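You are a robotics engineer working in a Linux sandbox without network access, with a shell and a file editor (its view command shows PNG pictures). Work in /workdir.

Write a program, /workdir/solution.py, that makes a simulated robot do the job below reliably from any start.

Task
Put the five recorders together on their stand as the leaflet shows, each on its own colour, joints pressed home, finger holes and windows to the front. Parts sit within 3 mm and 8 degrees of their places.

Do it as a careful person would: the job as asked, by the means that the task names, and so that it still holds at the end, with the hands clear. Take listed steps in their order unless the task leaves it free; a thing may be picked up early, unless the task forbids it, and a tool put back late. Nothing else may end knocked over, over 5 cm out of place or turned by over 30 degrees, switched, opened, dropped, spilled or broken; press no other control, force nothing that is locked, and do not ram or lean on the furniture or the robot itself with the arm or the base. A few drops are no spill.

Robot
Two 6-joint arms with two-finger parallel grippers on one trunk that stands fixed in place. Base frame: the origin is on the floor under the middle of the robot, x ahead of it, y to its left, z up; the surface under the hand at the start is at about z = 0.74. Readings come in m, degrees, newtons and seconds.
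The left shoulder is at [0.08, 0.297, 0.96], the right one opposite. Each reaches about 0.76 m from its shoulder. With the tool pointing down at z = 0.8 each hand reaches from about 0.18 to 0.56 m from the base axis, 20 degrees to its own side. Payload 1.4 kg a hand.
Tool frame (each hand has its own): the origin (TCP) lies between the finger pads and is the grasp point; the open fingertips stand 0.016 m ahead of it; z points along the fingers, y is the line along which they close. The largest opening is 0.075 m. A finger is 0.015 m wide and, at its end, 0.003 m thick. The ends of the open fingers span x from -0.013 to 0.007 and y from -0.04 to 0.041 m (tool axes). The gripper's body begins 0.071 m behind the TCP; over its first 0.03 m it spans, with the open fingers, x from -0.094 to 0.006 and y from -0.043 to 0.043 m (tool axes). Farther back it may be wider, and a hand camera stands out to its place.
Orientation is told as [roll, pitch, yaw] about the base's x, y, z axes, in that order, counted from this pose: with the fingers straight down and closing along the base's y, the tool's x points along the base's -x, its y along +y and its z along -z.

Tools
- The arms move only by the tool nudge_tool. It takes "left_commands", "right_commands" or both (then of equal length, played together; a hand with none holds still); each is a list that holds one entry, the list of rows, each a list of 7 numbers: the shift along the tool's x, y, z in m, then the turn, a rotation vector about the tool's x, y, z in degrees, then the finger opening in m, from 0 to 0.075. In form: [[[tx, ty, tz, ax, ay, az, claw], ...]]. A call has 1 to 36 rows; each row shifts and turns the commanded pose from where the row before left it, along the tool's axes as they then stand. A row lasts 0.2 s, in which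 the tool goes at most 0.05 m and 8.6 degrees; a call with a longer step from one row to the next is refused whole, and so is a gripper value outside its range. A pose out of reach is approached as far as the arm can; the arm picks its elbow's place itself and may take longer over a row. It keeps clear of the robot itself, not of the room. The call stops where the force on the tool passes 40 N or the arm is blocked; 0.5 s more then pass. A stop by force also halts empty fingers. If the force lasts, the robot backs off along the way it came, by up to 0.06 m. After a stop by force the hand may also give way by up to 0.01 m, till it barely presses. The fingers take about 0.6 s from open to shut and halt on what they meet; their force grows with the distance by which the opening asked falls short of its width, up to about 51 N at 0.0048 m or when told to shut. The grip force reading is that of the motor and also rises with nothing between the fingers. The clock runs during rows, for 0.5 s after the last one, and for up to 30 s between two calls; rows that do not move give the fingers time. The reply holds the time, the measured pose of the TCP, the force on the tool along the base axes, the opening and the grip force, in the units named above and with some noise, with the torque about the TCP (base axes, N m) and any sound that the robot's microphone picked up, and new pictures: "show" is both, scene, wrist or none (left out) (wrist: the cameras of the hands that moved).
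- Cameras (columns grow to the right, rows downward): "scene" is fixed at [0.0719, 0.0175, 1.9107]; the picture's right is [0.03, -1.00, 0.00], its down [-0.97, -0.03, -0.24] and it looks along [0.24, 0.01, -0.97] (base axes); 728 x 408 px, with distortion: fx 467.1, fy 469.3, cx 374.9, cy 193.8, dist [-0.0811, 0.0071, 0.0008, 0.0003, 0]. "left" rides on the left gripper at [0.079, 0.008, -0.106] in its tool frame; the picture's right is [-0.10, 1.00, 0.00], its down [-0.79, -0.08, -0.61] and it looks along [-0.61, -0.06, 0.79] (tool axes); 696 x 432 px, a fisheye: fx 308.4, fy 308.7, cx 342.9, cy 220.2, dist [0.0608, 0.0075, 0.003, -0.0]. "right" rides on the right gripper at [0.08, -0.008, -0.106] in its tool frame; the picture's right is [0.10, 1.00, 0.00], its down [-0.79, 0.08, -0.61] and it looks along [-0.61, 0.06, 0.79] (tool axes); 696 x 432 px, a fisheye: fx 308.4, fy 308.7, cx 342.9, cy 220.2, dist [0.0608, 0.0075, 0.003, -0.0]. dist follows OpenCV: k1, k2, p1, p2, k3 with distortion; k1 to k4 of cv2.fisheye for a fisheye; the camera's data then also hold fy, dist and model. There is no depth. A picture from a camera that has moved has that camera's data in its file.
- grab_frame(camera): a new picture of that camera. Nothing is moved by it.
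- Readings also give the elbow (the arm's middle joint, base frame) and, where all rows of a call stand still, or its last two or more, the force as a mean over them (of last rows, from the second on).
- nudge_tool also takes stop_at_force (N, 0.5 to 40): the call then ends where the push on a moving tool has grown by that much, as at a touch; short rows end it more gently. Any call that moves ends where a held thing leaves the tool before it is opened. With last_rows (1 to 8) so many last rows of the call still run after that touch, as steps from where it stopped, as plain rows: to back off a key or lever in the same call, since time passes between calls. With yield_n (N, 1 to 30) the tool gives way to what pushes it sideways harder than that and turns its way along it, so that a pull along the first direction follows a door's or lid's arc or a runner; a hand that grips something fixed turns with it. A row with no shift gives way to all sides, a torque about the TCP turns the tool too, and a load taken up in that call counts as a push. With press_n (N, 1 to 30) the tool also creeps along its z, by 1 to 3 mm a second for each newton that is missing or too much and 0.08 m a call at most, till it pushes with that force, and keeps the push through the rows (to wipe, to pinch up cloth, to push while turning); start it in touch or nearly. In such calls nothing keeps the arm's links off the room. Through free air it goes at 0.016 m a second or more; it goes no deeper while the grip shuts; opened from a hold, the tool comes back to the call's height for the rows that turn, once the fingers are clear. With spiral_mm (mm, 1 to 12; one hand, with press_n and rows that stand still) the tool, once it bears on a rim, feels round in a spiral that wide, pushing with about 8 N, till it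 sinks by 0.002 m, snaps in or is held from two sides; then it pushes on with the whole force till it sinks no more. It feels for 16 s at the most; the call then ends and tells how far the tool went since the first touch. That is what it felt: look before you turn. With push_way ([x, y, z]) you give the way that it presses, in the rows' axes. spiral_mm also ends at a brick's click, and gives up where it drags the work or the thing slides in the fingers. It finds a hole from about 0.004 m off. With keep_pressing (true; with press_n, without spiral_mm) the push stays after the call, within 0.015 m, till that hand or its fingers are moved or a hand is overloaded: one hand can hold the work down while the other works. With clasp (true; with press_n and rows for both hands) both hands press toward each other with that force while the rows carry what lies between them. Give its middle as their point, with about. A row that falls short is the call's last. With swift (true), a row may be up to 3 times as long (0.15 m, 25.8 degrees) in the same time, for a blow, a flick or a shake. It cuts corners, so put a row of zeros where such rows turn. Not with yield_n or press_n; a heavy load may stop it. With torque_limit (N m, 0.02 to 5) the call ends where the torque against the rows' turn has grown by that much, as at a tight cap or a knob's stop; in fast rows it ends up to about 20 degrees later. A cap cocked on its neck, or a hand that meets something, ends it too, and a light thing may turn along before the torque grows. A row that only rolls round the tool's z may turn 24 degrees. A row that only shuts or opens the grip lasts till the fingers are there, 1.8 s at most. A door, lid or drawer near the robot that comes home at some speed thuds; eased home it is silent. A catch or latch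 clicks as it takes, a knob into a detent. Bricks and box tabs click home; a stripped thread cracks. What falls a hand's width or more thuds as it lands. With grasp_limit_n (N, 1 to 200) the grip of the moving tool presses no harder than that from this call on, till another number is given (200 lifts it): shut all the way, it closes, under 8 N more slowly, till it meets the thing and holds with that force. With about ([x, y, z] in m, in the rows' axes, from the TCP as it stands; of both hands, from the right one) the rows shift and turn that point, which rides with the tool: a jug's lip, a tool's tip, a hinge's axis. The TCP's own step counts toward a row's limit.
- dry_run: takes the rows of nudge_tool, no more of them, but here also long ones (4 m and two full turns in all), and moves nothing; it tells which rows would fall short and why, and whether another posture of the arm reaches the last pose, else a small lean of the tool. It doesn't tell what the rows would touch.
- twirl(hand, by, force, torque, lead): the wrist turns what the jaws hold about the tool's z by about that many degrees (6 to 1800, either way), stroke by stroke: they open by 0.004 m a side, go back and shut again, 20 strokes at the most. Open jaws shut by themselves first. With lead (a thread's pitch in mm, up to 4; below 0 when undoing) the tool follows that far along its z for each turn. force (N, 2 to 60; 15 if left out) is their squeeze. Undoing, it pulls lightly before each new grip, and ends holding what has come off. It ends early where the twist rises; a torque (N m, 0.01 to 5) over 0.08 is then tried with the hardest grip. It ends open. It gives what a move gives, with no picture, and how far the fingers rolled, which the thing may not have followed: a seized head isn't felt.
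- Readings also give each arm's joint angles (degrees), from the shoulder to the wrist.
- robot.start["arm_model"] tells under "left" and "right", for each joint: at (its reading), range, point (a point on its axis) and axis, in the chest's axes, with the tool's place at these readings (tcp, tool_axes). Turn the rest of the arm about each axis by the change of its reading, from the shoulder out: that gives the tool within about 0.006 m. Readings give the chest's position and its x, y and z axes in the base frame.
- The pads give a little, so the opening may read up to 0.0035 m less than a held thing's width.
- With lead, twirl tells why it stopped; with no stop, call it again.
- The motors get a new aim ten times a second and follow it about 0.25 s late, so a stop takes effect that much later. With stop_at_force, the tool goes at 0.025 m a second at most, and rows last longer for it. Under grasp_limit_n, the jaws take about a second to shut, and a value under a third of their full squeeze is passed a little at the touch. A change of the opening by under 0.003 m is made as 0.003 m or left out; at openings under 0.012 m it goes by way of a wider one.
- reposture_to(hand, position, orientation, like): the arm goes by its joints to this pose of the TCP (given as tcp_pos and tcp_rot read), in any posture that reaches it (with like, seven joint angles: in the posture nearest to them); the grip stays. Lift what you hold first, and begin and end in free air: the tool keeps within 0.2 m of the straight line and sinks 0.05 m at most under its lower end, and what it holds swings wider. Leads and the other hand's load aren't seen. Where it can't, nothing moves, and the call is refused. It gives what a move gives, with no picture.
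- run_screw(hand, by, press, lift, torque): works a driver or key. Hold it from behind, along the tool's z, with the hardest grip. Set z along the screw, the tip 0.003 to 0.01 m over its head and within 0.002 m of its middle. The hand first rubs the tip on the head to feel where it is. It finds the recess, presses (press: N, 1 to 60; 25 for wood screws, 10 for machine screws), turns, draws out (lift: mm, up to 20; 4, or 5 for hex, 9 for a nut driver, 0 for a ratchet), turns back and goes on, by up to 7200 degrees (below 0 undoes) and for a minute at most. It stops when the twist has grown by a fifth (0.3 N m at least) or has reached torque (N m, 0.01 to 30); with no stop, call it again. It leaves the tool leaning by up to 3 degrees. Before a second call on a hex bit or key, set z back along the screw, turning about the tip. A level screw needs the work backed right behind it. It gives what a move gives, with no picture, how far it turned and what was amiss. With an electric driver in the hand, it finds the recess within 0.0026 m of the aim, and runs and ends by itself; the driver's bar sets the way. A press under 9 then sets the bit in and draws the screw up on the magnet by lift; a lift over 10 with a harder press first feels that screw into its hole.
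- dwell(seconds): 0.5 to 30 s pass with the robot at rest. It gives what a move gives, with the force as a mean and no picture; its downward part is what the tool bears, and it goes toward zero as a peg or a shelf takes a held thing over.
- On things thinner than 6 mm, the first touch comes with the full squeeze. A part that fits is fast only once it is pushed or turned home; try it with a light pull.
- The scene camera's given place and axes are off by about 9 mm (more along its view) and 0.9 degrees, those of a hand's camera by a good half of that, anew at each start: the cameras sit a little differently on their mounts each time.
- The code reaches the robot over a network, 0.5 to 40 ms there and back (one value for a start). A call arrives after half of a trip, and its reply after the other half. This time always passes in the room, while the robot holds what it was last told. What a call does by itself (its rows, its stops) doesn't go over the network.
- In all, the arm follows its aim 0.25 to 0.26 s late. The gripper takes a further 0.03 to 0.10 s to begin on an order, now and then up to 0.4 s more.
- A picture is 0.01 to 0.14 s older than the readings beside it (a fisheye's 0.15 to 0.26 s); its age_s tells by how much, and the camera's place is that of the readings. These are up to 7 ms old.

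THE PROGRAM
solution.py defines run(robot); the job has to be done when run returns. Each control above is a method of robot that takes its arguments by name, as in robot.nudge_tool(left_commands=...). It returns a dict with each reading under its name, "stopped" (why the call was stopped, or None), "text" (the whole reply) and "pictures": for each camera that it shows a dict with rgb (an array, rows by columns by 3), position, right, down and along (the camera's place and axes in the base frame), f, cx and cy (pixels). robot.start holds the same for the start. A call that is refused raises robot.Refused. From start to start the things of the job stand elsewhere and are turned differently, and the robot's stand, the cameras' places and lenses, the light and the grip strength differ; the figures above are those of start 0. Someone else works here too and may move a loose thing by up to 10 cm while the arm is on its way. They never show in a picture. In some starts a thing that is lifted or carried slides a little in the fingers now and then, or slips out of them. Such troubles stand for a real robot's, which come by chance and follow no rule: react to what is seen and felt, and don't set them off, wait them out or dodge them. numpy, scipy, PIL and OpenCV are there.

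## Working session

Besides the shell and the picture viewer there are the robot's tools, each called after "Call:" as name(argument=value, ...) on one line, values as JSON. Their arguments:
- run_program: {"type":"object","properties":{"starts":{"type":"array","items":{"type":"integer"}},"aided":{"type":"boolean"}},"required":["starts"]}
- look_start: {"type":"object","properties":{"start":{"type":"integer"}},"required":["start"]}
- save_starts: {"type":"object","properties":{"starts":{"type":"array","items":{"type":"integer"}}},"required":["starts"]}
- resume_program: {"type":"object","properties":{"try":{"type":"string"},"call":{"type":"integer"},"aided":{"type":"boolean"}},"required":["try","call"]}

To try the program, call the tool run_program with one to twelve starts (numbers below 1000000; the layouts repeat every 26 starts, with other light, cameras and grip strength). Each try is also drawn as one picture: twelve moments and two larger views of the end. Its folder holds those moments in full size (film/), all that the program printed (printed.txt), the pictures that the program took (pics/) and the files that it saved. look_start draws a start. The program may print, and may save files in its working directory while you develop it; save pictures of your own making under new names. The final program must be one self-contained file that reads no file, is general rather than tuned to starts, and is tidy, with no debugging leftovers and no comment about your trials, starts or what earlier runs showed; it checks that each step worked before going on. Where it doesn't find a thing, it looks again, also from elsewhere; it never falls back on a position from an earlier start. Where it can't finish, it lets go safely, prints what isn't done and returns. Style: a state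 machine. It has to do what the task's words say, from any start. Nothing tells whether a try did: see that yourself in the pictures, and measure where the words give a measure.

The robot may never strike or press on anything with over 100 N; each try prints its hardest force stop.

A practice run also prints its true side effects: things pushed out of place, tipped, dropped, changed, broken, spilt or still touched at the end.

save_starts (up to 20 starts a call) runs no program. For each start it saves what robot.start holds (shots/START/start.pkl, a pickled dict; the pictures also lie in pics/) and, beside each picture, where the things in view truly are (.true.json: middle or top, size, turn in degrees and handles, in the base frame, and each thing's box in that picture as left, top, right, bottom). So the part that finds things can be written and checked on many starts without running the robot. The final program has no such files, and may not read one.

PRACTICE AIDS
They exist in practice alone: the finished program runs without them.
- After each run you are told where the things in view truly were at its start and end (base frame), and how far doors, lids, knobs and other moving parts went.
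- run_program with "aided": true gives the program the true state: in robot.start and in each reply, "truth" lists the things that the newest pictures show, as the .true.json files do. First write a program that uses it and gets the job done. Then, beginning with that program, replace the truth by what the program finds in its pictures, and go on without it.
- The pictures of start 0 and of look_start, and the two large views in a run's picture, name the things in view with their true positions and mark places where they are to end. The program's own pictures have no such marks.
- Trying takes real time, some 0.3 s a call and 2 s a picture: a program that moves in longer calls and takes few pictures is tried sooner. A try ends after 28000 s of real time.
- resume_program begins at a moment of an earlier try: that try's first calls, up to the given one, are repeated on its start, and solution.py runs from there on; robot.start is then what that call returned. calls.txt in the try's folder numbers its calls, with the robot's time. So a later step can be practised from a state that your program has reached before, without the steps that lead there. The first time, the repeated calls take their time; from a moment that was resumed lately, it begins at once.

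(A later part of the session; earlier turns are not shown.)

```bash
cd /workdir; cat src/35_calibration.py src/40_fitting.py src/45_search.py
```

```text
# --------------------------------------------------------------- calibration

def match_features(views):
    """Spots seen in three views or more, as arrays of view number, spot number and pixel."""
    sift = cv2.SIFT_create(1200, contrastThreshold=0.012)
    pixels, looks = [], []
    for view in views:
        grey = cv2.cvtColor(view.rgb, cv2.COLOR_RGB2GRAY)
        mask = cv2.erode((view.free > 5).astype(np.uint8), np.ones((15, 15)))
        spots, look = sift.detectAndCompute(grey, mask)
        look = look if spots else np.zeros((0, 128))
        pixels.append(np.reshape([spot.pt for spot in spots], (-1, 2)) - 0.25)
        looks.append(np.sqrt(look / look.sum(1, keepdims=True)))
    first = np.cumsum([0] + [len(each) for each in pixels])
    apart = np.array([[np.linalg.norm(a.eye - b.eye) + 0.25 * np.linalg.norm(a.pose[:3, 2] - b.pose[:3, 2])
                       for b in views] for a in views])
    links = [np.zeros((0, 2), int)]
    for i, j in sorted({(min(i, j), max(i, j)) for i, row in enumerate(apart) for j in np.argsort(row)[1:13]}):
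        if min(len(looks[i]), len(looks[j])) < 20:
            continue
        unlike = 1 - looks[i] @ looks[j].T
        best, two = unlike.argmin(1), np.partition(unlike, 1, axis=1)
        here = np.flatnonzero((two[:, 0] < 0.55 * two[:, 1]) & (unlike.argmin(0)[best] == np.arange(len(best))))
        if len(here) < 18:
            continue
        a, b = sight_lines(pixels[i][here], views[i].lens), sight_lines(pixels[j][best[here]], views[j].lens)
        agree = cv2.findEssentialMat(a[:, :2] / a[:, 2:], b[:, :2] / b[:, 2:], np.eye(3), cv2.RANSAC, 0.999, 0.004)[1]
        if agree is not None and agree.sum() >= 16:
            links.append(np.column_stack([first[i] + here, first[j] + best[here]])[agree.ravel() > 0])
    links = np.vstack(links)
    graph = sparse.coo_matrix((np.ones(len(links)), links.T), shape=(first[-1], first[-1]))
    spot = connected_components(graph, directed=False)[1]
    seen_in = np.repeat(np.arange(len(views)), np.diff(first))
    counts = sparse.coo_matrix((np.ones(len(spot)), (spot, seen_in))).toarray()
    keep = ((counts.sum(1) >= 3) & (counts.max(1) == 1))[spot]
    return seen_in[keep], np.unique(spot[keep], return_inverse=True)[1], np.vstack(pixels)[keep]


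def blocks(values, columns, count):
    """A sparse matrix with one block in each row of blocks."""
    return sparse.bsr_matrix((values, columns, np.arange(len(columns) + 1)),
                             shape=(values.shape[1] * len(columns), values.shape[2] * count)).tocsr()


def sums(values, index):
    out = np.zeros((index.max() + 1,) + values.shape[1:])
    np.add.at(out, index, values)
    return out


def bundle_adjust(cameras, spread, seen_in, spot, pixels):
    """The values, of zero mean and a known spread, for which cameras(values) best explain the matched spots."""
    values = np.zeros(len(spread))
    poses, lenses = cameras(values)
    lines = (poses[seen_in, :3, :3] @ sight_lines(pixels, lenses[seen_in])[..., None])
    across = 1.001 * np.eye(3) - lines * lines.transpose(0, 2, 1)
    points = np.linalg.solve(sums(across, spot), sums(across @ (poses[seen_in, :3, 3:] + 0.7 * lines), spot))[..., 0]
    for step in range(22):
        poses, lenses = cameras(values)
        if step % 4 == 0:
            moved = [cameras(values + nudge) for nudge in 1e-6 * np.eye(len(values))]
            by_value = np.array([np.hstack([untwist(inverse(poses) @ pose), lens - lenses]).ravel()
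                                 for pose, lens in moved]).T / 1e-6
        back, lens = inverse(poses)[seen_in], lenses[seen_in]
        local = (back[:, :3, :3] @ points[spot, :, None])[..., 0] + back[:, :3, 3]
        shown = fisheye(local, lens)
        miss = np.linalg.norm(shown - pixels, axis=1)
        weight = 2.5 / np.hypot(1, miss / max(0.6, 30 * 0.6 ** step))[:, None, None]
        by_local = weight * np.stack([fisheye(local + n, lens) - shown for n in 1e-6 * np.eye(3)], -1) / 1e-6
        by_lens = weight * np.stack([fisheye(local, lens + n) - shown for n in np.eye(7)], -1)
        by_point = by_local @ back[:, :3, :3]
        by_camera = blocks(np.concatenate([-by_local, np.cross(by_local, local[:, None]), by_lens], 2),
                           seen_in, len(poses))
        away = points - poses[:, :3, 3].mean(0)
        away /= (away ** 2).sum(1, keepdims=True)
        damping = 1e-6 * np.eye(3) + max(0.003, 30 * 0.4 ** step) * away[:, :, None] * away[:, None]
        slack = blocks(np.linalg.inv(sums(by_point.transpose(0, 2, 1) @ by_point, spot) + damping),
                       np.arange(len(points)), len(points))
        by_point, gaps = blocks(by_point, spot, len(points)), ((shown - pixels) * weight[:, 0]).ravel()
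        tie, pull = by_camera.T @ by_point, by_point.T @ gaps
        normal = by_value.T @ (by_camera.T @ by_camera - tie @ slack @ tie.T).toarray() @ by_value
        change = -np.linalg.solve(normal + np.diag(spread ** -2.0),
                                  by_value.T @ (by_camera.T @ gaps - tie @ (slack @ pull)) + values / spread ** 2)
        points = points - (slack @ (pull + tie.T @ (by_value @ change))).reshape(-1, 3)
        values = values + change
    return values, points[sums(miss, spot) < 0.8 * np.bincount(spot)], np.median(miss)


def calibrate(arms, views):
    """Finds how arms and cameras truly stand from what they saw; returns points in the room."""
    side = np.array([arms.index(view.arm) for view in views])
    readings, torques = (np.array([view.states[view.arm][k] for view in views]) for k in (0, 1))
    given = [(arm.base, arm.offset, arm.mount, arm.flex, arm.backlash, arm.lens) for arm in arms]
    arm_spread = np.r_[[0.004] * 3, [0.01] * 3, [0.04] * 6, [0.006] * 3, [0.01] * 3, 0.3 * FLEX, 0.4 * BACKLASH,
                       [4.0] * 4, 0.01, 0.002, 0.001]

    def cameras(values):
        poses, slips = np.zeros((len(views), 4, 4)), values[2 * len(arm_spread):].reshape(-1, 6)
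        for k, (arm, (base, offset, mount, flex, backlash, lens)) in enumerate(zip(arms, given)):
            own = np.split(values[k * len(arm_spread):][:len(arm_spread)], [6, 12, 18, 24, 30])
            arm.base, arm.offset, arm.mount = base @ twist(own[0]), offset + own[1], mount @ twist(own[2])
            arm.flex, arm.backlash, arm.lens = flex + own[3], backlash + own[4], lens + own[5]
            poses[side == k] = arm.pose((readings + arm.link_shift(torques) + slips)[side == k]) @ arm.mount
        return poses, np.array([arm.lens for arm in arms])[side]

    matches = match_features(views)
    if len(matches[0]) < 300:
        raise Hitch("the pictures have too little in common")
    values, points, miss = bundle_adjust(cameras, np.r_[arm_spread, arm_spread, [0.05 * DEG] * readings.size], *matches)
    for view, pose in zip(views, cameras(values)[0]):
        view.place(pose)
    if miss > 1.0:
        raise Hitch("the pictures don't agree")
    return points


# ------------------------------------------------------------ colour and fit

# Tints as log(red / green), log(blue / green): at their dullest, at their fullest, and how far they scatter.
TINTS = {
    "red": (0.52, -0.1, 1.0, -0.1, 0.06), "cream": (0.06, -0.2, 0.16, -0.29, 0.045),
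    "brown": (0.3, -0.19, 0.5, -0.32, 0.05), "blue": (0.04, 0.15, -0.26, 0.52, 0.06),
    "green": (-0.03, -0.29, -0.48, -0.42, 0.065), "ivory": (0.0, -0.1, 0.15, -0.18, 0.07),
    "wood": (0.22, -0.27, 0.28, -0.45, 0.06)}
TABLE_TINT = np.array([0.13, 0.0, -0.21])


def likeness(colours, tint):
    """How well colours suit a tint, from 0 to 1."""
    logs = np.log(colours + np.float32(6))
    u, v = logs[..., 0] - logs[..., 1] - tint[..., 0], logs[..., 2] - logs[..., 1] - tint[..., 1]
    du, dv = tint[..., 2] - tint[..., 0], tint[..., 3] - tint[..., 1]
    share = np.clip((u * du + v * dv) / (du * du + dv * dv), 0, 1)
    return np.exp(-0.5 * ((u - share * du) ** 2 + (v - share * dv) ** 2) / tint[..., 4] ** 2)


def balance_colours(arm, views):
    """Takes the cast out of an arm's camera, with the table as its measure."""
    spots = np.stack(np.meshgrid(np.arange(0.2, 0.7, 0.02), np.arange(-0.5, 0.5, 0.02), TABLE), -1).reshape(-1, 3)
    logs = np.log(6.0 + np.vstack([sample(view.rgb, view.pixels(spots))[view.sees(spots)]
                                   for view in views if view.arm is arm]))
    arm.gains = np.exp(TABLE_TINT - np.median(logs - logs[:, 1:2], axis=0)).astype(np.float32)


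def in_sight(view, points, others):
    """Which points neither the robot nor one of the other parts hides."""
    clear = view.sees(points)
    if others:
        poses = np.array([other.pose_in(view) for other in others])
        length, radius = np.array([(other.shape.length, other.shape.radius) for other in others]).T
        ray, foot, axis = unit(points - view.eye), poses[:, :3, 3] - view.eye, poses[:, :3, 2]
        slant, ahead, rise = ray @ axis.T, ray @ foot.T, (foot * axis).sum(1)
        height = np.clip((slant * ahead - rise) / (1.0001 - slant ** 2), radius / 2, length - radius / 2)
        depth = ahead + height * slant
        aside = (foot ** 2).sum(1) + 2 * height * rise + height ** 2 - depth ** 2
        nearer = (depth > 0) & (depth < np.linalg.norm(points - view.eye, axis=-1, keepdims=True) - 0.025)
        clear &= ~(nearer & (aside < radius ** 2)).any(-1)
    return clear


EDGE_STEPS = np.arange(-20, 21)
EDGE_FILTER = np.float32((lambda d: d * np.exp(-d * d / 4.5) / 2.17)(EDGE_STEPS - EDGE_STEPS[4:-4, None]))


def trace(view, points, normals, tints, reach):
    """Edges across an outline: how far out each lies from its point, and how well it suits the part."""
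    step = np.maximum(0.5 * np.linalg.norm(points - view.eye, axis=1, keepdims=True) / view.lens[0], reach / 15)
    middles = view.pixels(points)[:, None]
    across = view.pixels(points + step * normals)[:, None] - middles
    lines, aside = middles + EDGE_STEPS[:, None] * across, 1.3 * unit(across[..., ::-1] * [1, -1])
    colours = view.colours(np.array([lines - aside, lines, lines + aside])).mean(0)
    change = EDGE_FILTER @ colours / (colours.mean((1, 2), keepdims=True) + 25)
    strength = np.sqrt(change.mean(-1) ** 2 + 5 * change.var(-1)) + 1e-6
    before, here, after = strength[:, :-2], strength[:, 1:-1], strength[:, 2:]
    peaks = (here > before) & (here >= after)
    shifts = np.where(peaks, (after - before) / np.where(peaks, 2 * (2 * here - before - after), 1), 0)
    like = likeness(colours, tints[:, None])
    inside, outside = like[:, 1:-9], like[:, 9:-1]
    merit = peaks * here ** 3 / (here ** 2 + 0.035 ** 2) / cv2.dilate(here, np.ones((1, 13)))
    return (EDGE_STEPS[5:-5] + shifts) * step, merit * (0.15 + 0.85 * inside) * (1 - 0.6 * outside)


def fit(slacks, views, others=(), reach=0.004):
    """Lays the outlines of parts on the edges in the views; returns how well each is borne out.

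    slacks gives each part's freedom: some axes, and the spread of its shift and turn in them.
    """
    parts = list(slacks)
    first = [part.place for part in parts]
    firmness = np.concatenate([slacks[part][1] for part in parts] + [[0.0005] * 3 * len(views)]) ** -2.0
    values, support = np.zeros(len(firmness)), np.zeros(len(parts))
    for blur in reach * 0.4 ** np.arange(int(np.log(0.0005 / reach) / np.log(0.4)) + 1):
        lines = []
        for (i, part), (j, view) in itertools.product(enumerate(parts), enumerate(views)):
            pose = part.pose_in(view)
            points, normals, paints = part.shape.outline(carry(inverse(pose), view.eye))
            quarters = 4 * i + (points[:, 2] / part.shape.length * 3.99).astype(int)
            points, normals = carry(pose, points), normals @ pose[:3, :3].T
            seen = in_sight(view, points + 0.001 * normals, [other for other in others if other is not part])
            if seen.sum() < 6:
                continue
            points, normals = points[seen], normals[seen]
            tints = np.array([TINTS[name] for name in (part.colour, "ivory", "wood")])[paints[seen]]
            axes = pose @ inverse(part.place) @ slacks[part][0]
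            rates = np.zeros((len(points), len(values)))
            rates[:, 6 * i:][:, :3] = normals @ axes[:3, :3]
            rates[:, 6 * i:][:, 3:6] = np.cross(points - axes[:3, 3], normals) @ axes[:3, :3]
            offsets, merits = trace(view, points, normals, tints, 2 * blur)
            offsets += (rates @ values)[:, None]
            rates[:, 6 * len(parts) + 3 * j:][:, :3] = normals
            grain = np.linalg.norm(points - view.eye, axis=1) / view.lens[0]
            lines.append((rates, offsets, merits, grain, quarters[seen]))
        if not lines:
            break
        rates, offsets, merits, grain, quarters = map(np.concatenate, zip(*lines))
        for share in np.geomspace(1, 0.35, 6):
            width = np.hypot(0.7 * blur * share, 0.5 * grain)
            pulls = merits * np.exp(-0.5 * ((offsets - (rates @ values)[:, None]) / width[:, None]) ** 2)
            total = pulls.sum(1)
            weighted = rates.T / (total + 0.15) / (2 * width) ** 2
            values = np.linalg.solve(weighted * total @ rates + np.diag(firmness), weighted @ (pulls * offsets).sum(1))
        for i, part in enumerate(parts):
            part.place = slacks[part][0] @ twist(values[6 * i:][:6]) @ inverse(slacks[part][0]) @ first[i]
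        sought, met = (np.bincount(quarters, share / grain, 4 * len(parts)).reshape(-1, 4)
                       for share in (1, total / (total + 0.15)))
        support = sought.sum(1) / ((sought * (sought + 10000) / (met + 3500)).sum(1) + 10000)
    return support


SPINS = np.arange(-180, 180) * DEG


def mark_darkness(part, view, others):
    """For each mark and each turn of the part: the darkness found there, that expected, and its noise."""
    pose, shape = part.pose_in(view), part.shape
    grain = np.linalg.norm(carry(pose, shape.length / 2 * Z) - view.eye) / view.lens[0]
    for height, angle, tall, wide in shape.marks:
        out = turn(2, SPINS + angle)[..., 0]
        heights = height + np.array([-0.3 * tall, 0.3 * tall, -tall - 2.2 * grain, tall + 2.2 * grain])[:, None, None]
        points = carry(pose, shape.radius_at(heights) * out + heights * Z)
        normals = unit(np.cross(np.cross(Z, out) @ pose[:3, :3].T, points[3] - points[2]))
        facing = (normals * unit(view.eye - points[0])).sum(1)
        light = view.colours(view.pixels(points)).max(-1) + 4
        plain = light[2:].min(0)
        clear = np.clip(facing / 0.15 - 1.5, 0, 1) * in_sight(view, points[0] + 0.002 * normals, others)
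        bell = np.exp(-0.5 * (SPINS * shape.radius_at(height) / (0.6 * wide)) ** 2)
        found = np.convolve(np.tile((1 - light[:2].mean(0) / plain) * clear, 3), bell / bell.sum())[540:900]
        area = tall * wide * np.maximum(facing, 0) / grain ** 2
        yield found, 0.4 * clear * area / (area + 2), 0.025 + 1.5 / plain


def face(part, views, others):
    """Turns a part's axes so that x points where its holes or window are; tells whether they were seen."""
    marks = [mark for view in views for mark in mark_darkness(part, view, [p for p in others if p is not part])]
    if not marks:
        return False
    found, expected, noise = np.moveaxis(marks, 1, 0)
    evidence = ((np.clip(found, 0, 1.3 * expected) - expected / 2) * expected / (noise ** 2 + expected ** 2 / 50)).sum(0)
    belief = np.exp(evidence - evidence.max()) * (1 + 300 * part.faced * np.exp(-0.5 * (SPINS / (12 * DEG)) ** 2))
    best = belief.argmax()
    near = np.abs(wrap(SPINS - SPINS[best])) < 12 * DEG
    seen = evidence[best] > 7 and belief[near].sum() > 0.95 * belief.sum()
    if seen:
        darkness = (expected / noise ** 2)[:, best] @ found * near
        belief = np.maximum(darkness - 0.85 * darkness.max(), 0)
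    if seen or not part.faced:
        part.place = part.place @ frame(rotation=turn(2, np.angle(belief @ np.exp(1j * SPINS))))
    part.faced |= bool(seen)
    return seen


# -------------------------------------------------------------------- search

CELL, LAYER = 0.005, 0.018
LAYERS = TABLE + 0.012 + LAYER * np.arange(8)
TABLE_CORNERS = np.array([[0.13, -0.69], [0.88, 0.69]])


def colour_maps(view):
    """For each pixel, how much it looks like a part of each colour."""
    colours = cv2.GaussianBlur(view.rgb * view.arm.gains, (0, 0), 1.0)
    maps = {colour: likeness(colours, np.float32(TINTS[colour])) for colour in COLOURS}
    # The table is cream too, so cream counts only beside a crisp edge between cream and cream.
    light = np.log(colours.mean(-1) + 25)
    edges = np.hypot(cv2.Sobel(light, -1, 1, 0), cv2.Sobel(light, -1, 0, 1)) / 8
    edges = np.clip((edges - cv2.blur(edges, (11, 11)) - 0.003) / 0.008, 0, 1)
    edges = cv2.blur(edges * cv2.erode(maps["cream"], np.ones((7, 7))), (3, 3))
    disc = cv2.getStructuringElement(cv2.MORPH_ELLIPSE, (21, 21))
    maps["cream"] = cv2.morphologyEx(maps["cream"], cv2.MORPH_CLOSE, disc) * np.minimum(1.5 * cv2.dilate(edges, disc), 1)
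    return np.dstack(list(maps.values()))


class Votes:
    """How strongly some views speak for each colour, on a grid in the space over the table."""

    def __init__(self, views, corners=TABLE_CORNERS):
        axes = [np.arange(low, high, CELL) for low, high in np.transpose(corners)]
        self.grid = np.stack(np.meshgrid(*axes, LAYERS, indexing="ij"), -1).astype(np.float32)
        self.votes = np.zeros(self.grid.shape[:3] + (len(COLOURS),), np.float32)
        total = np.full(self.grid.shape[:3] + (1,), 1.5, np.float32)
        for view in views:
            pixels = view.pixels(self.grid)
            seen = view.sees(self.grid, pixels)
            weight = 1 / (0.05 + ((self.grid[seen] - view.eye) ** 2).sum(-1, keepdims=True))
            self.votes[seen] += weight * sample(colour_maps(view), pixels[seen])
            total[seen] += weight
        self.votes /= total
        self.open = np.ones(self.grid.shape[:3], bool)

    def at(self, colour, points, anywhere=True):
        cells = np.rint((points - self.grid[0, 0, 0]) / [CELL, CELL, LAYER]).astype(int)
        cells = np.moveaxis(np.clip(cells, 0, np.array(self.grid.shape[:3]) - 1), -1, 0)
        return self.votes[(*cells, COLOURS.index(colour))] * (anywhere | self.open[tuple(cells)])

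    def strike(self, solid, margin):
        """Rules out the room that something known fills."""
        near = solid.near(self.grid, margin)
        self.open[near] &= solid.distance(self.grid[near]) > margin

    def guesses(self, part, count):
        """The likeliest poses of a part, standing and lying."""
        length, own = part.shape.length, self.votes[..., COLOURS.index(part.colour)]
        contrast = (cv2.blur(own, (3, 3)) - cv2.blur(own, (17, 17))) * self.open
        along = np.linspace(-0.38, 0.38, 7)[:, None] * length * Z
        about = turn(2, np.arange(12) * np.pi / 6)[..., 0] * ([[0.03], [0.05]] * 6)
        core = np.vstack([along + 0.007 * side for side in (X, Y, -X, -Y)])
        beside = np.vstack([along + 0.032 * X, along - 0.032 * X, np.outer([-1, 1] * 3, Z) * (length / 2 + 0.008)])
        lying = turn(2, np.arange(18) * np.pi / 18) @ turn(0, np.pi / 2)
        for layer, height, axes, around in [(2, TABLE + length / 2 + 0.004, np.eye(3)[None], about),
                                            (0, TABLE + part.shape.radius, lying, beside),
                                            (2, TABLE + part.shape.radius + 0.022, lying, beside)]:
            cells = np.argsort(-contrast[..., layer], axis=None)[:1200]
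            middles = self.grid[..., 0, :].reshape(-1, 3)[cells] * [1, 1, 0] + height * Z
            poses = frame(middles[:, None], axes).reshape(-1, 4, 4)
            inside = np.sqrt(self.at(part.colour, carry(poses, core), False)).mean(1) ** 2
            scores = inside - 0.8 * self.at(part.colour, carry(poses, around)).mean(1)
            for rank in range(count):
                best = scores.argmax()
                yield scores[best] / (1 + rank), poses[best] @ frame(-length / 2 * Z)
                scores[np.linalg.norm(poses[:, :3, 3] - poses[best, :3, 3], axis=1) < 0.022] = -1

    def stand(self):
        """The likeliest pose of the stand: x points to its front."""
        middles = self.grid[..., 0, :].reshape(-1, 1, 3)
        found = []
        for axes in turn(2, np.pi + np.arange(-12, 13, 3) * DEG):
            scores = sum(self.at(colour, middles + (seat + 0.013 * np.array([X, Y, -X, -Y])) @ axes.T).sum(1)
                         for colour, seat in zip(COLOURS, SEATS))
            found.append((scores.max(), frame([*middles[scores.argmax(), 0, :2], TABLE + STAND_SIZE[2]], axes)))
        return max(found, key=lambda each: each[0])[1]
```

```bash
cd /workdir; cat src/50_scene.py src/55_room.py src/60_plan.py
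```

```text
# --------------------------------------------------------------------- scene

SEEN = 0.42                                                       # support from which a fit is believed


def loose(part, shift, rise, tilt, spin=0.001):
    """The freedom, for fit(), of a part that rests somewhere."""
    if part.upright:
        return frame(part.point(0)), [shift, shift, rise, tilt, tilt, spin]
    across = unit(np.cross(part.pose[:3, 2], Z))
    axes = np.column_stack([across, np.cross(part.pose[:3, 2], across), part.pose[:3, 2]])
    return frame(part.point(0.5), axes), [shift, rise, shift, tilt, 20 * shift, spin]


class Scene:
    """What is known of the things on the table."""

    def __init__(self):
        shapes = {(kind, small): Shape(kind, small) for kind in KINDS for small in (False, True)}
        self.parts = {(colour, kind): Part(colour, kind, shapes[kind, colour in SMALL])
                      for kind in ("seat", "body", "head", "foot") for colour in COLOURS}
        self.fixtures = {"table": Solid(frame((0.5, 0, TABLE - 0.1)), (1, 2, 0.1)),
                         "plate": Solid(frame((0, 0, 0.8225)), (0.15, 0.515, 0.0325)),
                         "trunk": Solid(frame((-0.08, 0, 1.3)), 0.5 * Z, 0.05)}

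    def of_kind(self, kind):
        return [self.parts[colour, kind] for colour in COLOURS]

    @property
    def known(self):
        return [part for part in self.parts.values() if part.place is not None]

    def nearest(self, part, views, count=7):
        """The closest views of a part."""
        probes, others = carry(part.pose, np.outer([0.15, 0.5, 0.85], Z) * part.shape.length), self.known
        seeing = [view for view in views if in_sight(view, probes, [p for p in others if p is not part]).sum() > 1]
        return sorted(seeing, key=lambda view: np.linalg.norm(view.eye - probes[1]))[:count]

    def find_leaflet(self, points):
        """The leaflet is the plane on the table that bears most of the matched spots."""
        points = points[Solid(frame((0.72, 0, 0.93)), (0.28, 0.6, 0.17)).near(points, 0)]
        if len(points) < 30:
            raise Hitch("no leaflet is seen")
        terms = np.column_stack([points[:, 1:], np.ones(len(points))])
        picks = DICE.integers(len(points), size=(300, 3))
        near = np.abs(points[:, 0] - (np.linalg.pinv(terms[picks]) @ points[picks, :1])[..., 0] @ terms.T) < 0.003
        near = near[near.sum(1).argmax()]
        back = unit(np.r_[1, -np.linalg.lstsq(terms[near], points[near, 0], rcond=None)[0][:2]])
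        axes = np.column_stack([back, unit(np.cross(Z, back)), np.cross(back, unit(np.cross(Z, back)))])
        low, high = (points[near] @ axes).min(0) - [0, 0.008, 0.04], (points[near] @ axes).max(0) + [0.12, 0.008, 0.01]
        self.fixtures["leaflet"] = Solid(frame(axes @ (low + high) / 2, axes), (high - low) / 2)

    def find_stand(self, votes, views):
        stand, seats = votes.stand(), self.of_kind("seat")
        for seat, spot in zip(seats, SEATS):
            seat.place = stand @ frame(spot)
        support = np.array([fit({seat: loose(seat, 0.01, 0.01, 0.001)}, self.nearest(seat, views), reach=0.012)[0]
                            for seat in seats])
        if np.median(support) < 0.3:
            raise Hitch("the stand is not seen")
        spots = np.array([seat.point(0) for seat in seats])
        row = np.median([unit(b - a) for a, b in itertools.combinations(spots, 2)], axis=0)
        axes = turn(2, np.arctan2(-row[0], row[1]))
        stand = frame(np.median(spots - SEATS @ axes.T, axis=0), axes)
        for seat, spot in zip(seats, SEATS):
            seat.place = stand @ frame(spot)
        self.fixtures["stand"] = Solid(stand @ frame(-STAND_SIZE / 2 * Z), STAND_SIZE / 2)

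    def find_board(self):
        """The drying board lies under the bodies that stand on its pegs."""
        spots = np.array([body.point(0) for body in self.of_kind("body")])
        (x, y), (first, second), angle = cv2.minAreaRect(np.float32(spots[:, :2]))
        axes = turn(2, (angle + 90 * (first < second)) * DEG)
        self.fixtures["board"] = Solid(frame((x, y, TABLE + BOARD_SIZE[2] / 2), axes), BOARD_SIZE / 2)
        for colour, spot in zip(COLOURS, spots):
            self.fixtures[colour + " peg"] = Solid(frame(spot + 0.014 * Z), 0.014 * Z, 0.005)

    def find(self, parts, votes, views):
        """Looks for parts wherever their colours show."""
        for part in parts:
            part.place = None
        for name in ("stand", "leaflet"):
            votes.strike(self.fixtures[name], 0.007)
        for part in self.known:
            votes.strike(part.solid, 0.004)
        for effort, part in itertools.product((3, 36), parts):
            if part.place is not None:
                continue
            guesses = [pose for _, pose in sorted(votes.guesses(part, 5), key=lambda guess: -guess[0])[:8]]
            for pose in (guesses[:1] + guesses[:3]) * 7:
                middle = frame(carry(pose, part.shape.length / 2 * Z))
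                guesses.append(middle @ twist(DICE.normal(0, [0.012, 0.012, 0, 0, 0, 0.15])) @ inverse(middle) @ pose)
            best = (SEEN + 0.15 / effort, None)
            for guess in guesses[:effort]:
                best = max(best, *self.try_out(part, guess, views), key=lambda result: result[0])
                if best[0] > SEEN + 0.06:
                    break
            part.place = best[1]
            if part.place is not None:
                votes.strike(part.solid, 0.004)

    def try_out(self, part, guess, views):
        """Fits from a guessed pose, both ways round if it is a lying one: their support and pose."""
        flipped = guess @ frame(part.shape.length * Z, turn(1, np.pi))
        for start in [guess] if guess[2, 2] > 0.9 else [guess, flipped]:
            trial = replace(part, place=start)
            near = self.nearest(trial, views)
            support = fit({trial: loose(trial, 0.01, 0.007, 0.05, 0.1)}, near, self.known, 0.014)[0]
            apart = all(other.solid.distance(trial.point(0.5)) > 0.003 for other in self.known if other.kind != "seat")
            yield support * (apart and len(near) > 1), trial.place

    def slope(self):
        """The motion that lays the plane on which the parts rest onto the table's."""
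        floors = {"seat": STAND_SIZE[2], "body": BOARD_SIZE[2]}
        terms = np.array([[*part.point(0.5)[:2], 1] for part in self.known])
        heights = np.array([(part.point(0)[2] if part.upright else part.point(0.4)[2] - part.shape.radius)
                            - floors.get(part.kind, 0) - TABLE for part in self.known])
        weights = np.ones(len(terms))
        for _ in range(20):
            plane = np.linalg.lstsq(terms * weights[:, None], heights * weights, rcond=None)[0]
            weights = 1 / np.hypot(terms @ plane - heights, 0.001)
        return frame((TABLE - plane[2]) * Z) @ twist([0, 0, 0, -plane[1], plane[0], 0]) @ frame(-TABLE * Z)


# ---------------------------------------------------------------- free space

AMPLE = 0.035                                                     # gaps beyond this are not measured
BERTH = 0.022                                                     # gap kept on the way


class Room:
    """The free space round one arm, with what it holds and with the other arm if that is given."""

    def __init__(self, scene, arm, rival=None, without=()):
        self.arm, self.scene = arm, scene
        self.solids = list(scene.fixtures.values()) + [
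            part.solid for part in scene.known if part.holder is not arm and part not in without]
        self.load, self.radii = np.zeros((0, 3)), ARM_RADII
        for part in scene.known:
            if part.holder is arm and part not in without:
                heights = np.linspace(0.008, part.shape.length - 0.008, 9)
                self.load = carry(part.place, np.outer(heights, Z))
                self.radii = np.r_[ARM_RADII, part.shape.radius_at(heights) + 0.002]
        self.rival = [] if rival is None else list(zip(rival.balls(rival.angles, rival.width), ARM_RADII))
        self.column = Solid(frame(arm.shoulder - 0.04 * Z), 0.08 * Z, 0.05)

    def balls(self, angles, opening):
        return np.concatenate([self.arm.balls(angles, opening), carry(self.arm.pose(angles), self.load)], -2)

    def gaps(self, balls):
        """The free gap round each ball, for each of several postures."""
        gaps = np.full(balls.shape[:2], AMPLE)
        radii, low, high = np.broadcast_to(self.radii, gaps.shape), balls.min((0, 1)), balls.max((0, 1))
        reach = AMPLE + self.radii.max()
        for solid in self.solids:
            if solid.near(np.clip(solid.pose[:3, 3], low, high), reach):
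                near = solid.near(balls, reach)
                gaps[near] = np.minimum(gaps[near], solid.distance(balls[near]) - radii[near])
        for middle, radius in self.rival:
            if np.linalg.norm(np.clip(middle, low, high) - middle) < reach + radius:
                gaps = np.minimum(gaps, np.linalg.norm(balls - middle, axis=-1) - radii - radius)
        outer = np.r_[np.flatnonzero(ARM_GROUPS < 2)[::7], np.flatnonzero(ARM_GROUPS == 4), len(ARM_RADII):gaps.shape[1]]
        to_arm = np.linalg.norm(balls[:, outer, None] - balls[:, None, np.flatnonzero(ARM_GROUPS == 7)], axis=-1)
        to_self = np.minimum(to_arm.min(-1) - ARM_RADII[-1], self.column.distance(balls[:, outer]))
        gaps[:, outer] = np.minimum(gaps[:, outer], to_self - self.radii[outer])
        return gaps

    def cost(self, angles, opening, least, plenty):
        """What speaks against each of these postures, given the least and an ample gap for each ball."""
        cost = self.arm.strain(angles)
        able = np.isfinite(cost)
        if able.any():
            cost[able] += shortfall(self.gaps(self.balls(angles[able], opening)), least, plenty).max(-1)
        return cost

    def route(self, goal, opening):
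        """Joint angles by way of which the arm gets to a posture, or None."""
        ends = np.array([self.arm.angles, goal])
        end_balls = self.balls(ends, opening)
        end_gaps = self.gaps(end_balls)

        def travel(a, b):
            return (np.abs(a - b) * [0.55, 0.55, 0.45, 0.25, 0.2, 0.1]).sum(-1)

        def free(a, b, berth):
            way = np.linspace(a, b, int(travel(a, b) / 0.02) + 3)
            balls = self.balls(way, opening)
            eased = end_gaps[:, None] - 0.002 + 10 * berth * np.linalg.norm(balls - end_balls[:, None], axis=-1)
            return (self.gaps(balls) >= np.minimum(eased.min(0), berth)).all()

        def detours(end, berth):
            lifts = DICE.normal([0, 0, 1], [0.3, 0.3, 0], (40, 3)) * DICE.uniform(0.02, 0.25, (40, 1))
            backs = DICE.normal([0, 0, -0.02, 0, 0, 0], [0, 0, 0.03, 0.15, 0.15, 0.15], (40, 6))
            vias = np.vstack([self.arm.solve(frame(lifts) @ self.arm.pose(end) @ twist(backs)),
                              end + DICE.normal([0, -0.35, 0, 0, 0, 0], [0.2, 0.25, 0.3, 0.3, 0.2, 0.2], (40, 6))])
            vias = DICE.permutation(vias[np.isfinite(self.cost(vias, opening, berth, AMPLE))])[:24]
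            return [end] + [via for via in vias if free(end, via, berth)]

        for berth in (BERTH, BERTH, 0.7 * BERTH, 0.45 * BERTH):
            if free(*ends, berth):
                return [goal]
            pairs = itertools.product(detours(ends[0], berth), detours(goal, berth))
            for a, b in sorted(pairs, key=lambda p: travel(ends[0], p[0]) + travel(*p) + travel(p[1], goal))[::3]:
                if free(a, b, berth):
                    return [via for via in (a, b) if travel(via, ends).min() > 0] + [goal]
        return None

    def vantages(self, points, distance, appeal, others):
        """Postures from which the camera sees these points, best first; appeal rates the ways from them to the eye."""
        arm, middle, count = self.arm, points.mean(0), 9000
        ways = (turn(2, DICE.uniform(-np.pi, np.pi, count)) @ turn(1, -DICE.uniform(0, 1.2, count) ** 2))[..., 0]
        ranges = distance * np.exp(DICE.uniform(-0.1, 0.7, count))
        across = unit(np.cross(ways, DICE.normal([0, 0, -0.8], 1, (count, 3))))
        aside = twist(DICE.uniform([0, 0, 0, -0.45, -0.5, 0], [0, 0, 0, -0.15, 0.5, 0], (count, 6)))
        cameras = frame(middle + ways * ranges[:, None], np.stack([across, np.cross(across, ways), -ways], -1)) @ aside
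        angles = arm.solve(cameras @ inverse(arm.mount))
        cost = 2 * np.log(ranges / distance) - appeal(ways) + 0.05 * np.abs(angles - arm.angles).sum(1)
        best = np.argsort(cost + arm.strain(angles))[:400]
        angles, cameras = angles[best], cameras[best]
        cost = cost[best] + self.cost(angles, AJAR, BERTH, AMPLE)
        column, row = np.moveaxis(fisheye(carry(inverse(cameras), points), arm.lens) - arm.lens[2:4], -1, 0)
        seen = (np.abs(row) < 200) & (np.hypot(row, column) < 300) & (row < 1.1 * np.abs(column) - 75)
        rays = cameras[:, None, :3, 3] - points
        blocks = self.rival + [(part.point(share), part.solid.radius) for part in others for share in np.arange(0.1, 1, 0.2)]
        for spot, radius in blocks:
            share = np.clip(((spot - points) * rays).sum(-1) / (rays ** 2).sum(-1), 0, 1)
            seen &= np.linalg.norm(points + share[..., None] * rays - spot, axis=-1) > radius + 0.004
        for solid in self.scene.fixtures.values():
            seen &= (solid.distance(points + np.geomspace(0.06, 0.9, 8)[:, None, None, None] * rays) > 0).all(0)
        cost += 5 * (1 - seen.mean(1))
        return [angles[i] for i in np.argsort(cost)[:6] if np.isfinite(cost[i])]


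# ------------------------------------------------------------------ planning

TURNS = np.arange(36) * 10 * DEG
LEANS = np.r_[-140:-70:10, -70:-45:5, -45:30:15, 30:80:5, 80:141:10] * DEG
GRIP_SHARES = {"foot": (0.85,), "body": (0.52, 0.66, 0.8), "head": (0.27, 0.38, 0.55, 0.72)}
STANDOFF = 0.055                                                  # from where the hand looks before it takes hold
HEADROOM = 0.02                                                   # over the height at which a part comes free
PRESS = 30.0                                                      # N that a posture must be able to give
LEAST_GAP = np.select([ARM_RADII < 0.0035, ARM_GROUPS < 2, ARM_GROUPS < 5], [0.0, 0.002, 0.003], 0.008)


def wide_open(part):
    return 2 * part.shape.radius + 0.018


@dataclass(eq=False)
class Station:
    """Where a part can be set down."""
    pose: np.ndarray
    cost: float = 0.0
    depth: float = 0.0                # how far the part sinks onto a peg or into a joint
    mate: Part = None


@dataclass(eq=False)
class Move:
    """One spell in one hand."""
    part: Part
    arm: Arm
    grasp: np.ndarray                 # the tool's pose in the part's axes
    source: Station
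    target: Station
    last: bool                        # whether it leaves the part in its place, facing front


class Planner:
    """Finds the cheapest chain of grasps that brings a part to its place."""

    def __init__(self, scene, arms, part, source, goal, shunned=()):
        self.scene, self.arms, self.part, self.source, self.goal = scene, arms, part, source, goal
        self.rooms = [Room(scene, arm, without=[part]) for arm in arms]
        shape = part.shape
        heights, leans = np.array(list(itertools.product(np.multiply(GRIP_SHARES[part.kind], shape.length), LEANS))).T
        short = 0.0 if part.upright else max(0.0185 - part.point(0.6)[2] + part.bottom, 0.0)
        tools = frame(np.outer(heights, Z), hand_axes(0.0, leans)) @ frame(-short * Z)
        bulk = HAND[ARM_GROUPS[:len(HAND)] > 1]
        fits = (part.solid.distance(carry(part.pose @ tools, bulk[:, :3])) - bulk[:, 3]).min(1) > 0.004
        self.heights, self.leans = heights[fits], leans[fits]
        self.grasps = frame(rotation=turn(2, TURNS)) @ tools[fits, None]
        self.dislike = np.zeros((len(arms),) + self.grasps.shape[:2])
        for arm, grasp in shunned:
            unlike = ((self.grasps - grasp)[..., :3, :3] ** 2).sum((-1, -2))
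            self.dislike[arms.index(arm)] += 0.7 * np.exp(-unlike / 0.3)

    def costs(self, station):
        """What speaks against each grasp, for each arm, with the part at a station."""
        tools, costs = station.pose @ self.grasps, []
        for room in self.rooms:
            cost = np.zeros(tools.shape[:2])
            for poses, least in [(tools, LEAST_GAP), (tools @ frame(-STANDOFF / 2 * Z), LEAST_GAP),
                                 (tools @ frame(-STANDOFF * Z), LEAST_GAP + 0.004),
                                 (frame((station.depth + HEADROOM) * Z) @ tools, LEAST_GAP + 0.002)]:
                able = np.isfinite(cost)
                more = room.cost(room.arm.solve(poses[able]), wide_open(self.part), least, least + 0.014)
                cost[able] = np.maximum(cost[able], more)
            able = np.isfinite(cost)
            if station.mate and able.any():
                cost[able] += self.joining_cost(room.arm, station, tools[able], np.nonzero(able)[0])
            costs.append(cost)
        return np.array(costs) + self.wobble(station)[:, None]

    def wobble(self, station):
        """A cost for grasps that hold the part unsteadily or show little of it to the camera."""
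        if station.pose[2, 2] < 0.9:
            return 0.3 * np.abs(self.heights / self.part.shape.length - 0.45)
        cost = 0.4 * (self.leans < 0) + 0.3 * (self.leans < 20 * DEG)
        if self.part.kind == "head":
            to_ring = 0.7 * self.part.shape.length - self.heights
            on_ring = to_ring * (np.sin(self.leans) - 0.9 * np.cos(self.leans)) < 0.019
            cost = cost + (on_ring & (self.leans > 0) | (to_ring < 0.01)) * (0.8 if station.mate else 0.1)
        return cost

    def joining_cost(self, arm, station, tools, variants):
        """A cost for postures in which the part's lower end is hard to see, to steer or to press."""
        angles, leans = arm.solve(tools), self.leans[variants]
        rates = arm.rates(angles, np.broadcast_to(station.pose[:3, 3], (len(angles), 3)))
        cost = shortfall(np.linalg.svd(rates[..., [1, 3, 4]])[1][:, -1], 0.025, 0.1)
        beyond = carry(inverse(tools @ arm.mount), station.pose[:3, 3] - 0.02 * Z)
        cost += 0.6 * (np.abs(fisheye(beyond, arm.lens)[:, 1] - 100) > 92)
        if self.part.kind != "foot":
            cost += shortfall(joint_margin(arm.aim_to_push(angles, -PRESS * Z)), 2 * DEG, 8 * DEG)
            cost += 0.5 * np.sin(leans) ** 4
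        return cost

    def table_stations(self):
        """Free places on the table on which the part can stand, and those on which it can lie."""
        part, spots = self.part, self.scene.table_spots
        solids = [solid for solid in self.rooms[0].solids if solid is not self.scene.fixtures["table"]]
        clear = np.min([solid.distance(spots + z * Z) for solid in solids for z in (0.012, 0.06)], axis=0)
        handy = np.min([np.abs(np.linalg.norm((spots - arm.shoulder)[:, :2], axis=1) - 0.36) for arm in self.arms], 0)
        merit = np.minimum(clear, 0.11) - 0.2 * handy - 0.06 * np.linalg.norm(spots - part.point(0.5), axis=1)
        merit[clear < 0.04] = -np.inf
        standing, lying = [], []
        while np.isfinite(merit.max()) and len(standing) < 9:
            best = merit.argmax()
            cost = 1.5 * (part.kind == "body") + shortfall(clear[best], 0.03, 0.07)
            standing.append(Station(frame(spots[best]), cost))
            if not part.upright and clear[best] > part.shape.length / 2 + 0.015 and len(lying) < 24:
                off_table = frame([*-part.point(0.5)[:2], -part.bottom]) @ part.pose
                lying += [Station(frame(spots[best], axes) @ off_table, 0.3) for axes in turn(2, AROUND[::6])]
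            merit[np.linalg.norm(spots - spots[best], axis=1) < 0.09] = -np.inf
        return standing, lying

    def plan(self, turn_only=False):
        """The first move of the cheapest chain, or None."""
        source, goal = self.source, self.goal
        taking = self.costs(replace(source, mate=None)) + self.dislike
        costs = {goal: self.costs(replace(goal, mate=None) if turn_only else goal)}
        if self.part.upright and not source.mate:
            costs[source] = taking
        total, move = self.search(taking, costs)
        for stations, enough in zip([] if turn_only else self.table_stations(), (3.0, 6.0)):
            if total > enough:
                costs.update({station: self.costs(station) for station in stations})
                total, move = self.search(taking, costs)
        self.total = total
        return move if np.isfinite(total) else None

    def search(self, taking, costs):
        """Works back from the goal: what it costs to finish from each grasp, and where to set down next."""
        holding = costs[self.goal] + self.dislike
        targets, choice = [self.goal], np.zeros(holding.shape, int)
        for _ in range(3):
            for station, cost in costs.items():
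                for step in range(len(TURNS) if station.pose[2, 2] > 0.9 else 1):
                    turned = np.roll(cost, -step, -1)
                    by_way_of = turned + station.cost + 1 + (turned + holding).min()
                    better = by_way_of < holding - 0.01
                    if better.any():
                        holding, choice[better] = np.where(better, by_way_of, holding), len(targets)
                        targets.append(replace(station, pose=station.pose @ frame(rotation=turn(2, TURNS[step]))))
        best = np.unravel_index((taking + holding).argmin(), holding.shape)
        return (taking + holding)[best], Move(self.part, self.arms[best[0]], self.grasps[best[1:]], self.source,
                                              targets[choice[best]], choice[best] == 0)
```

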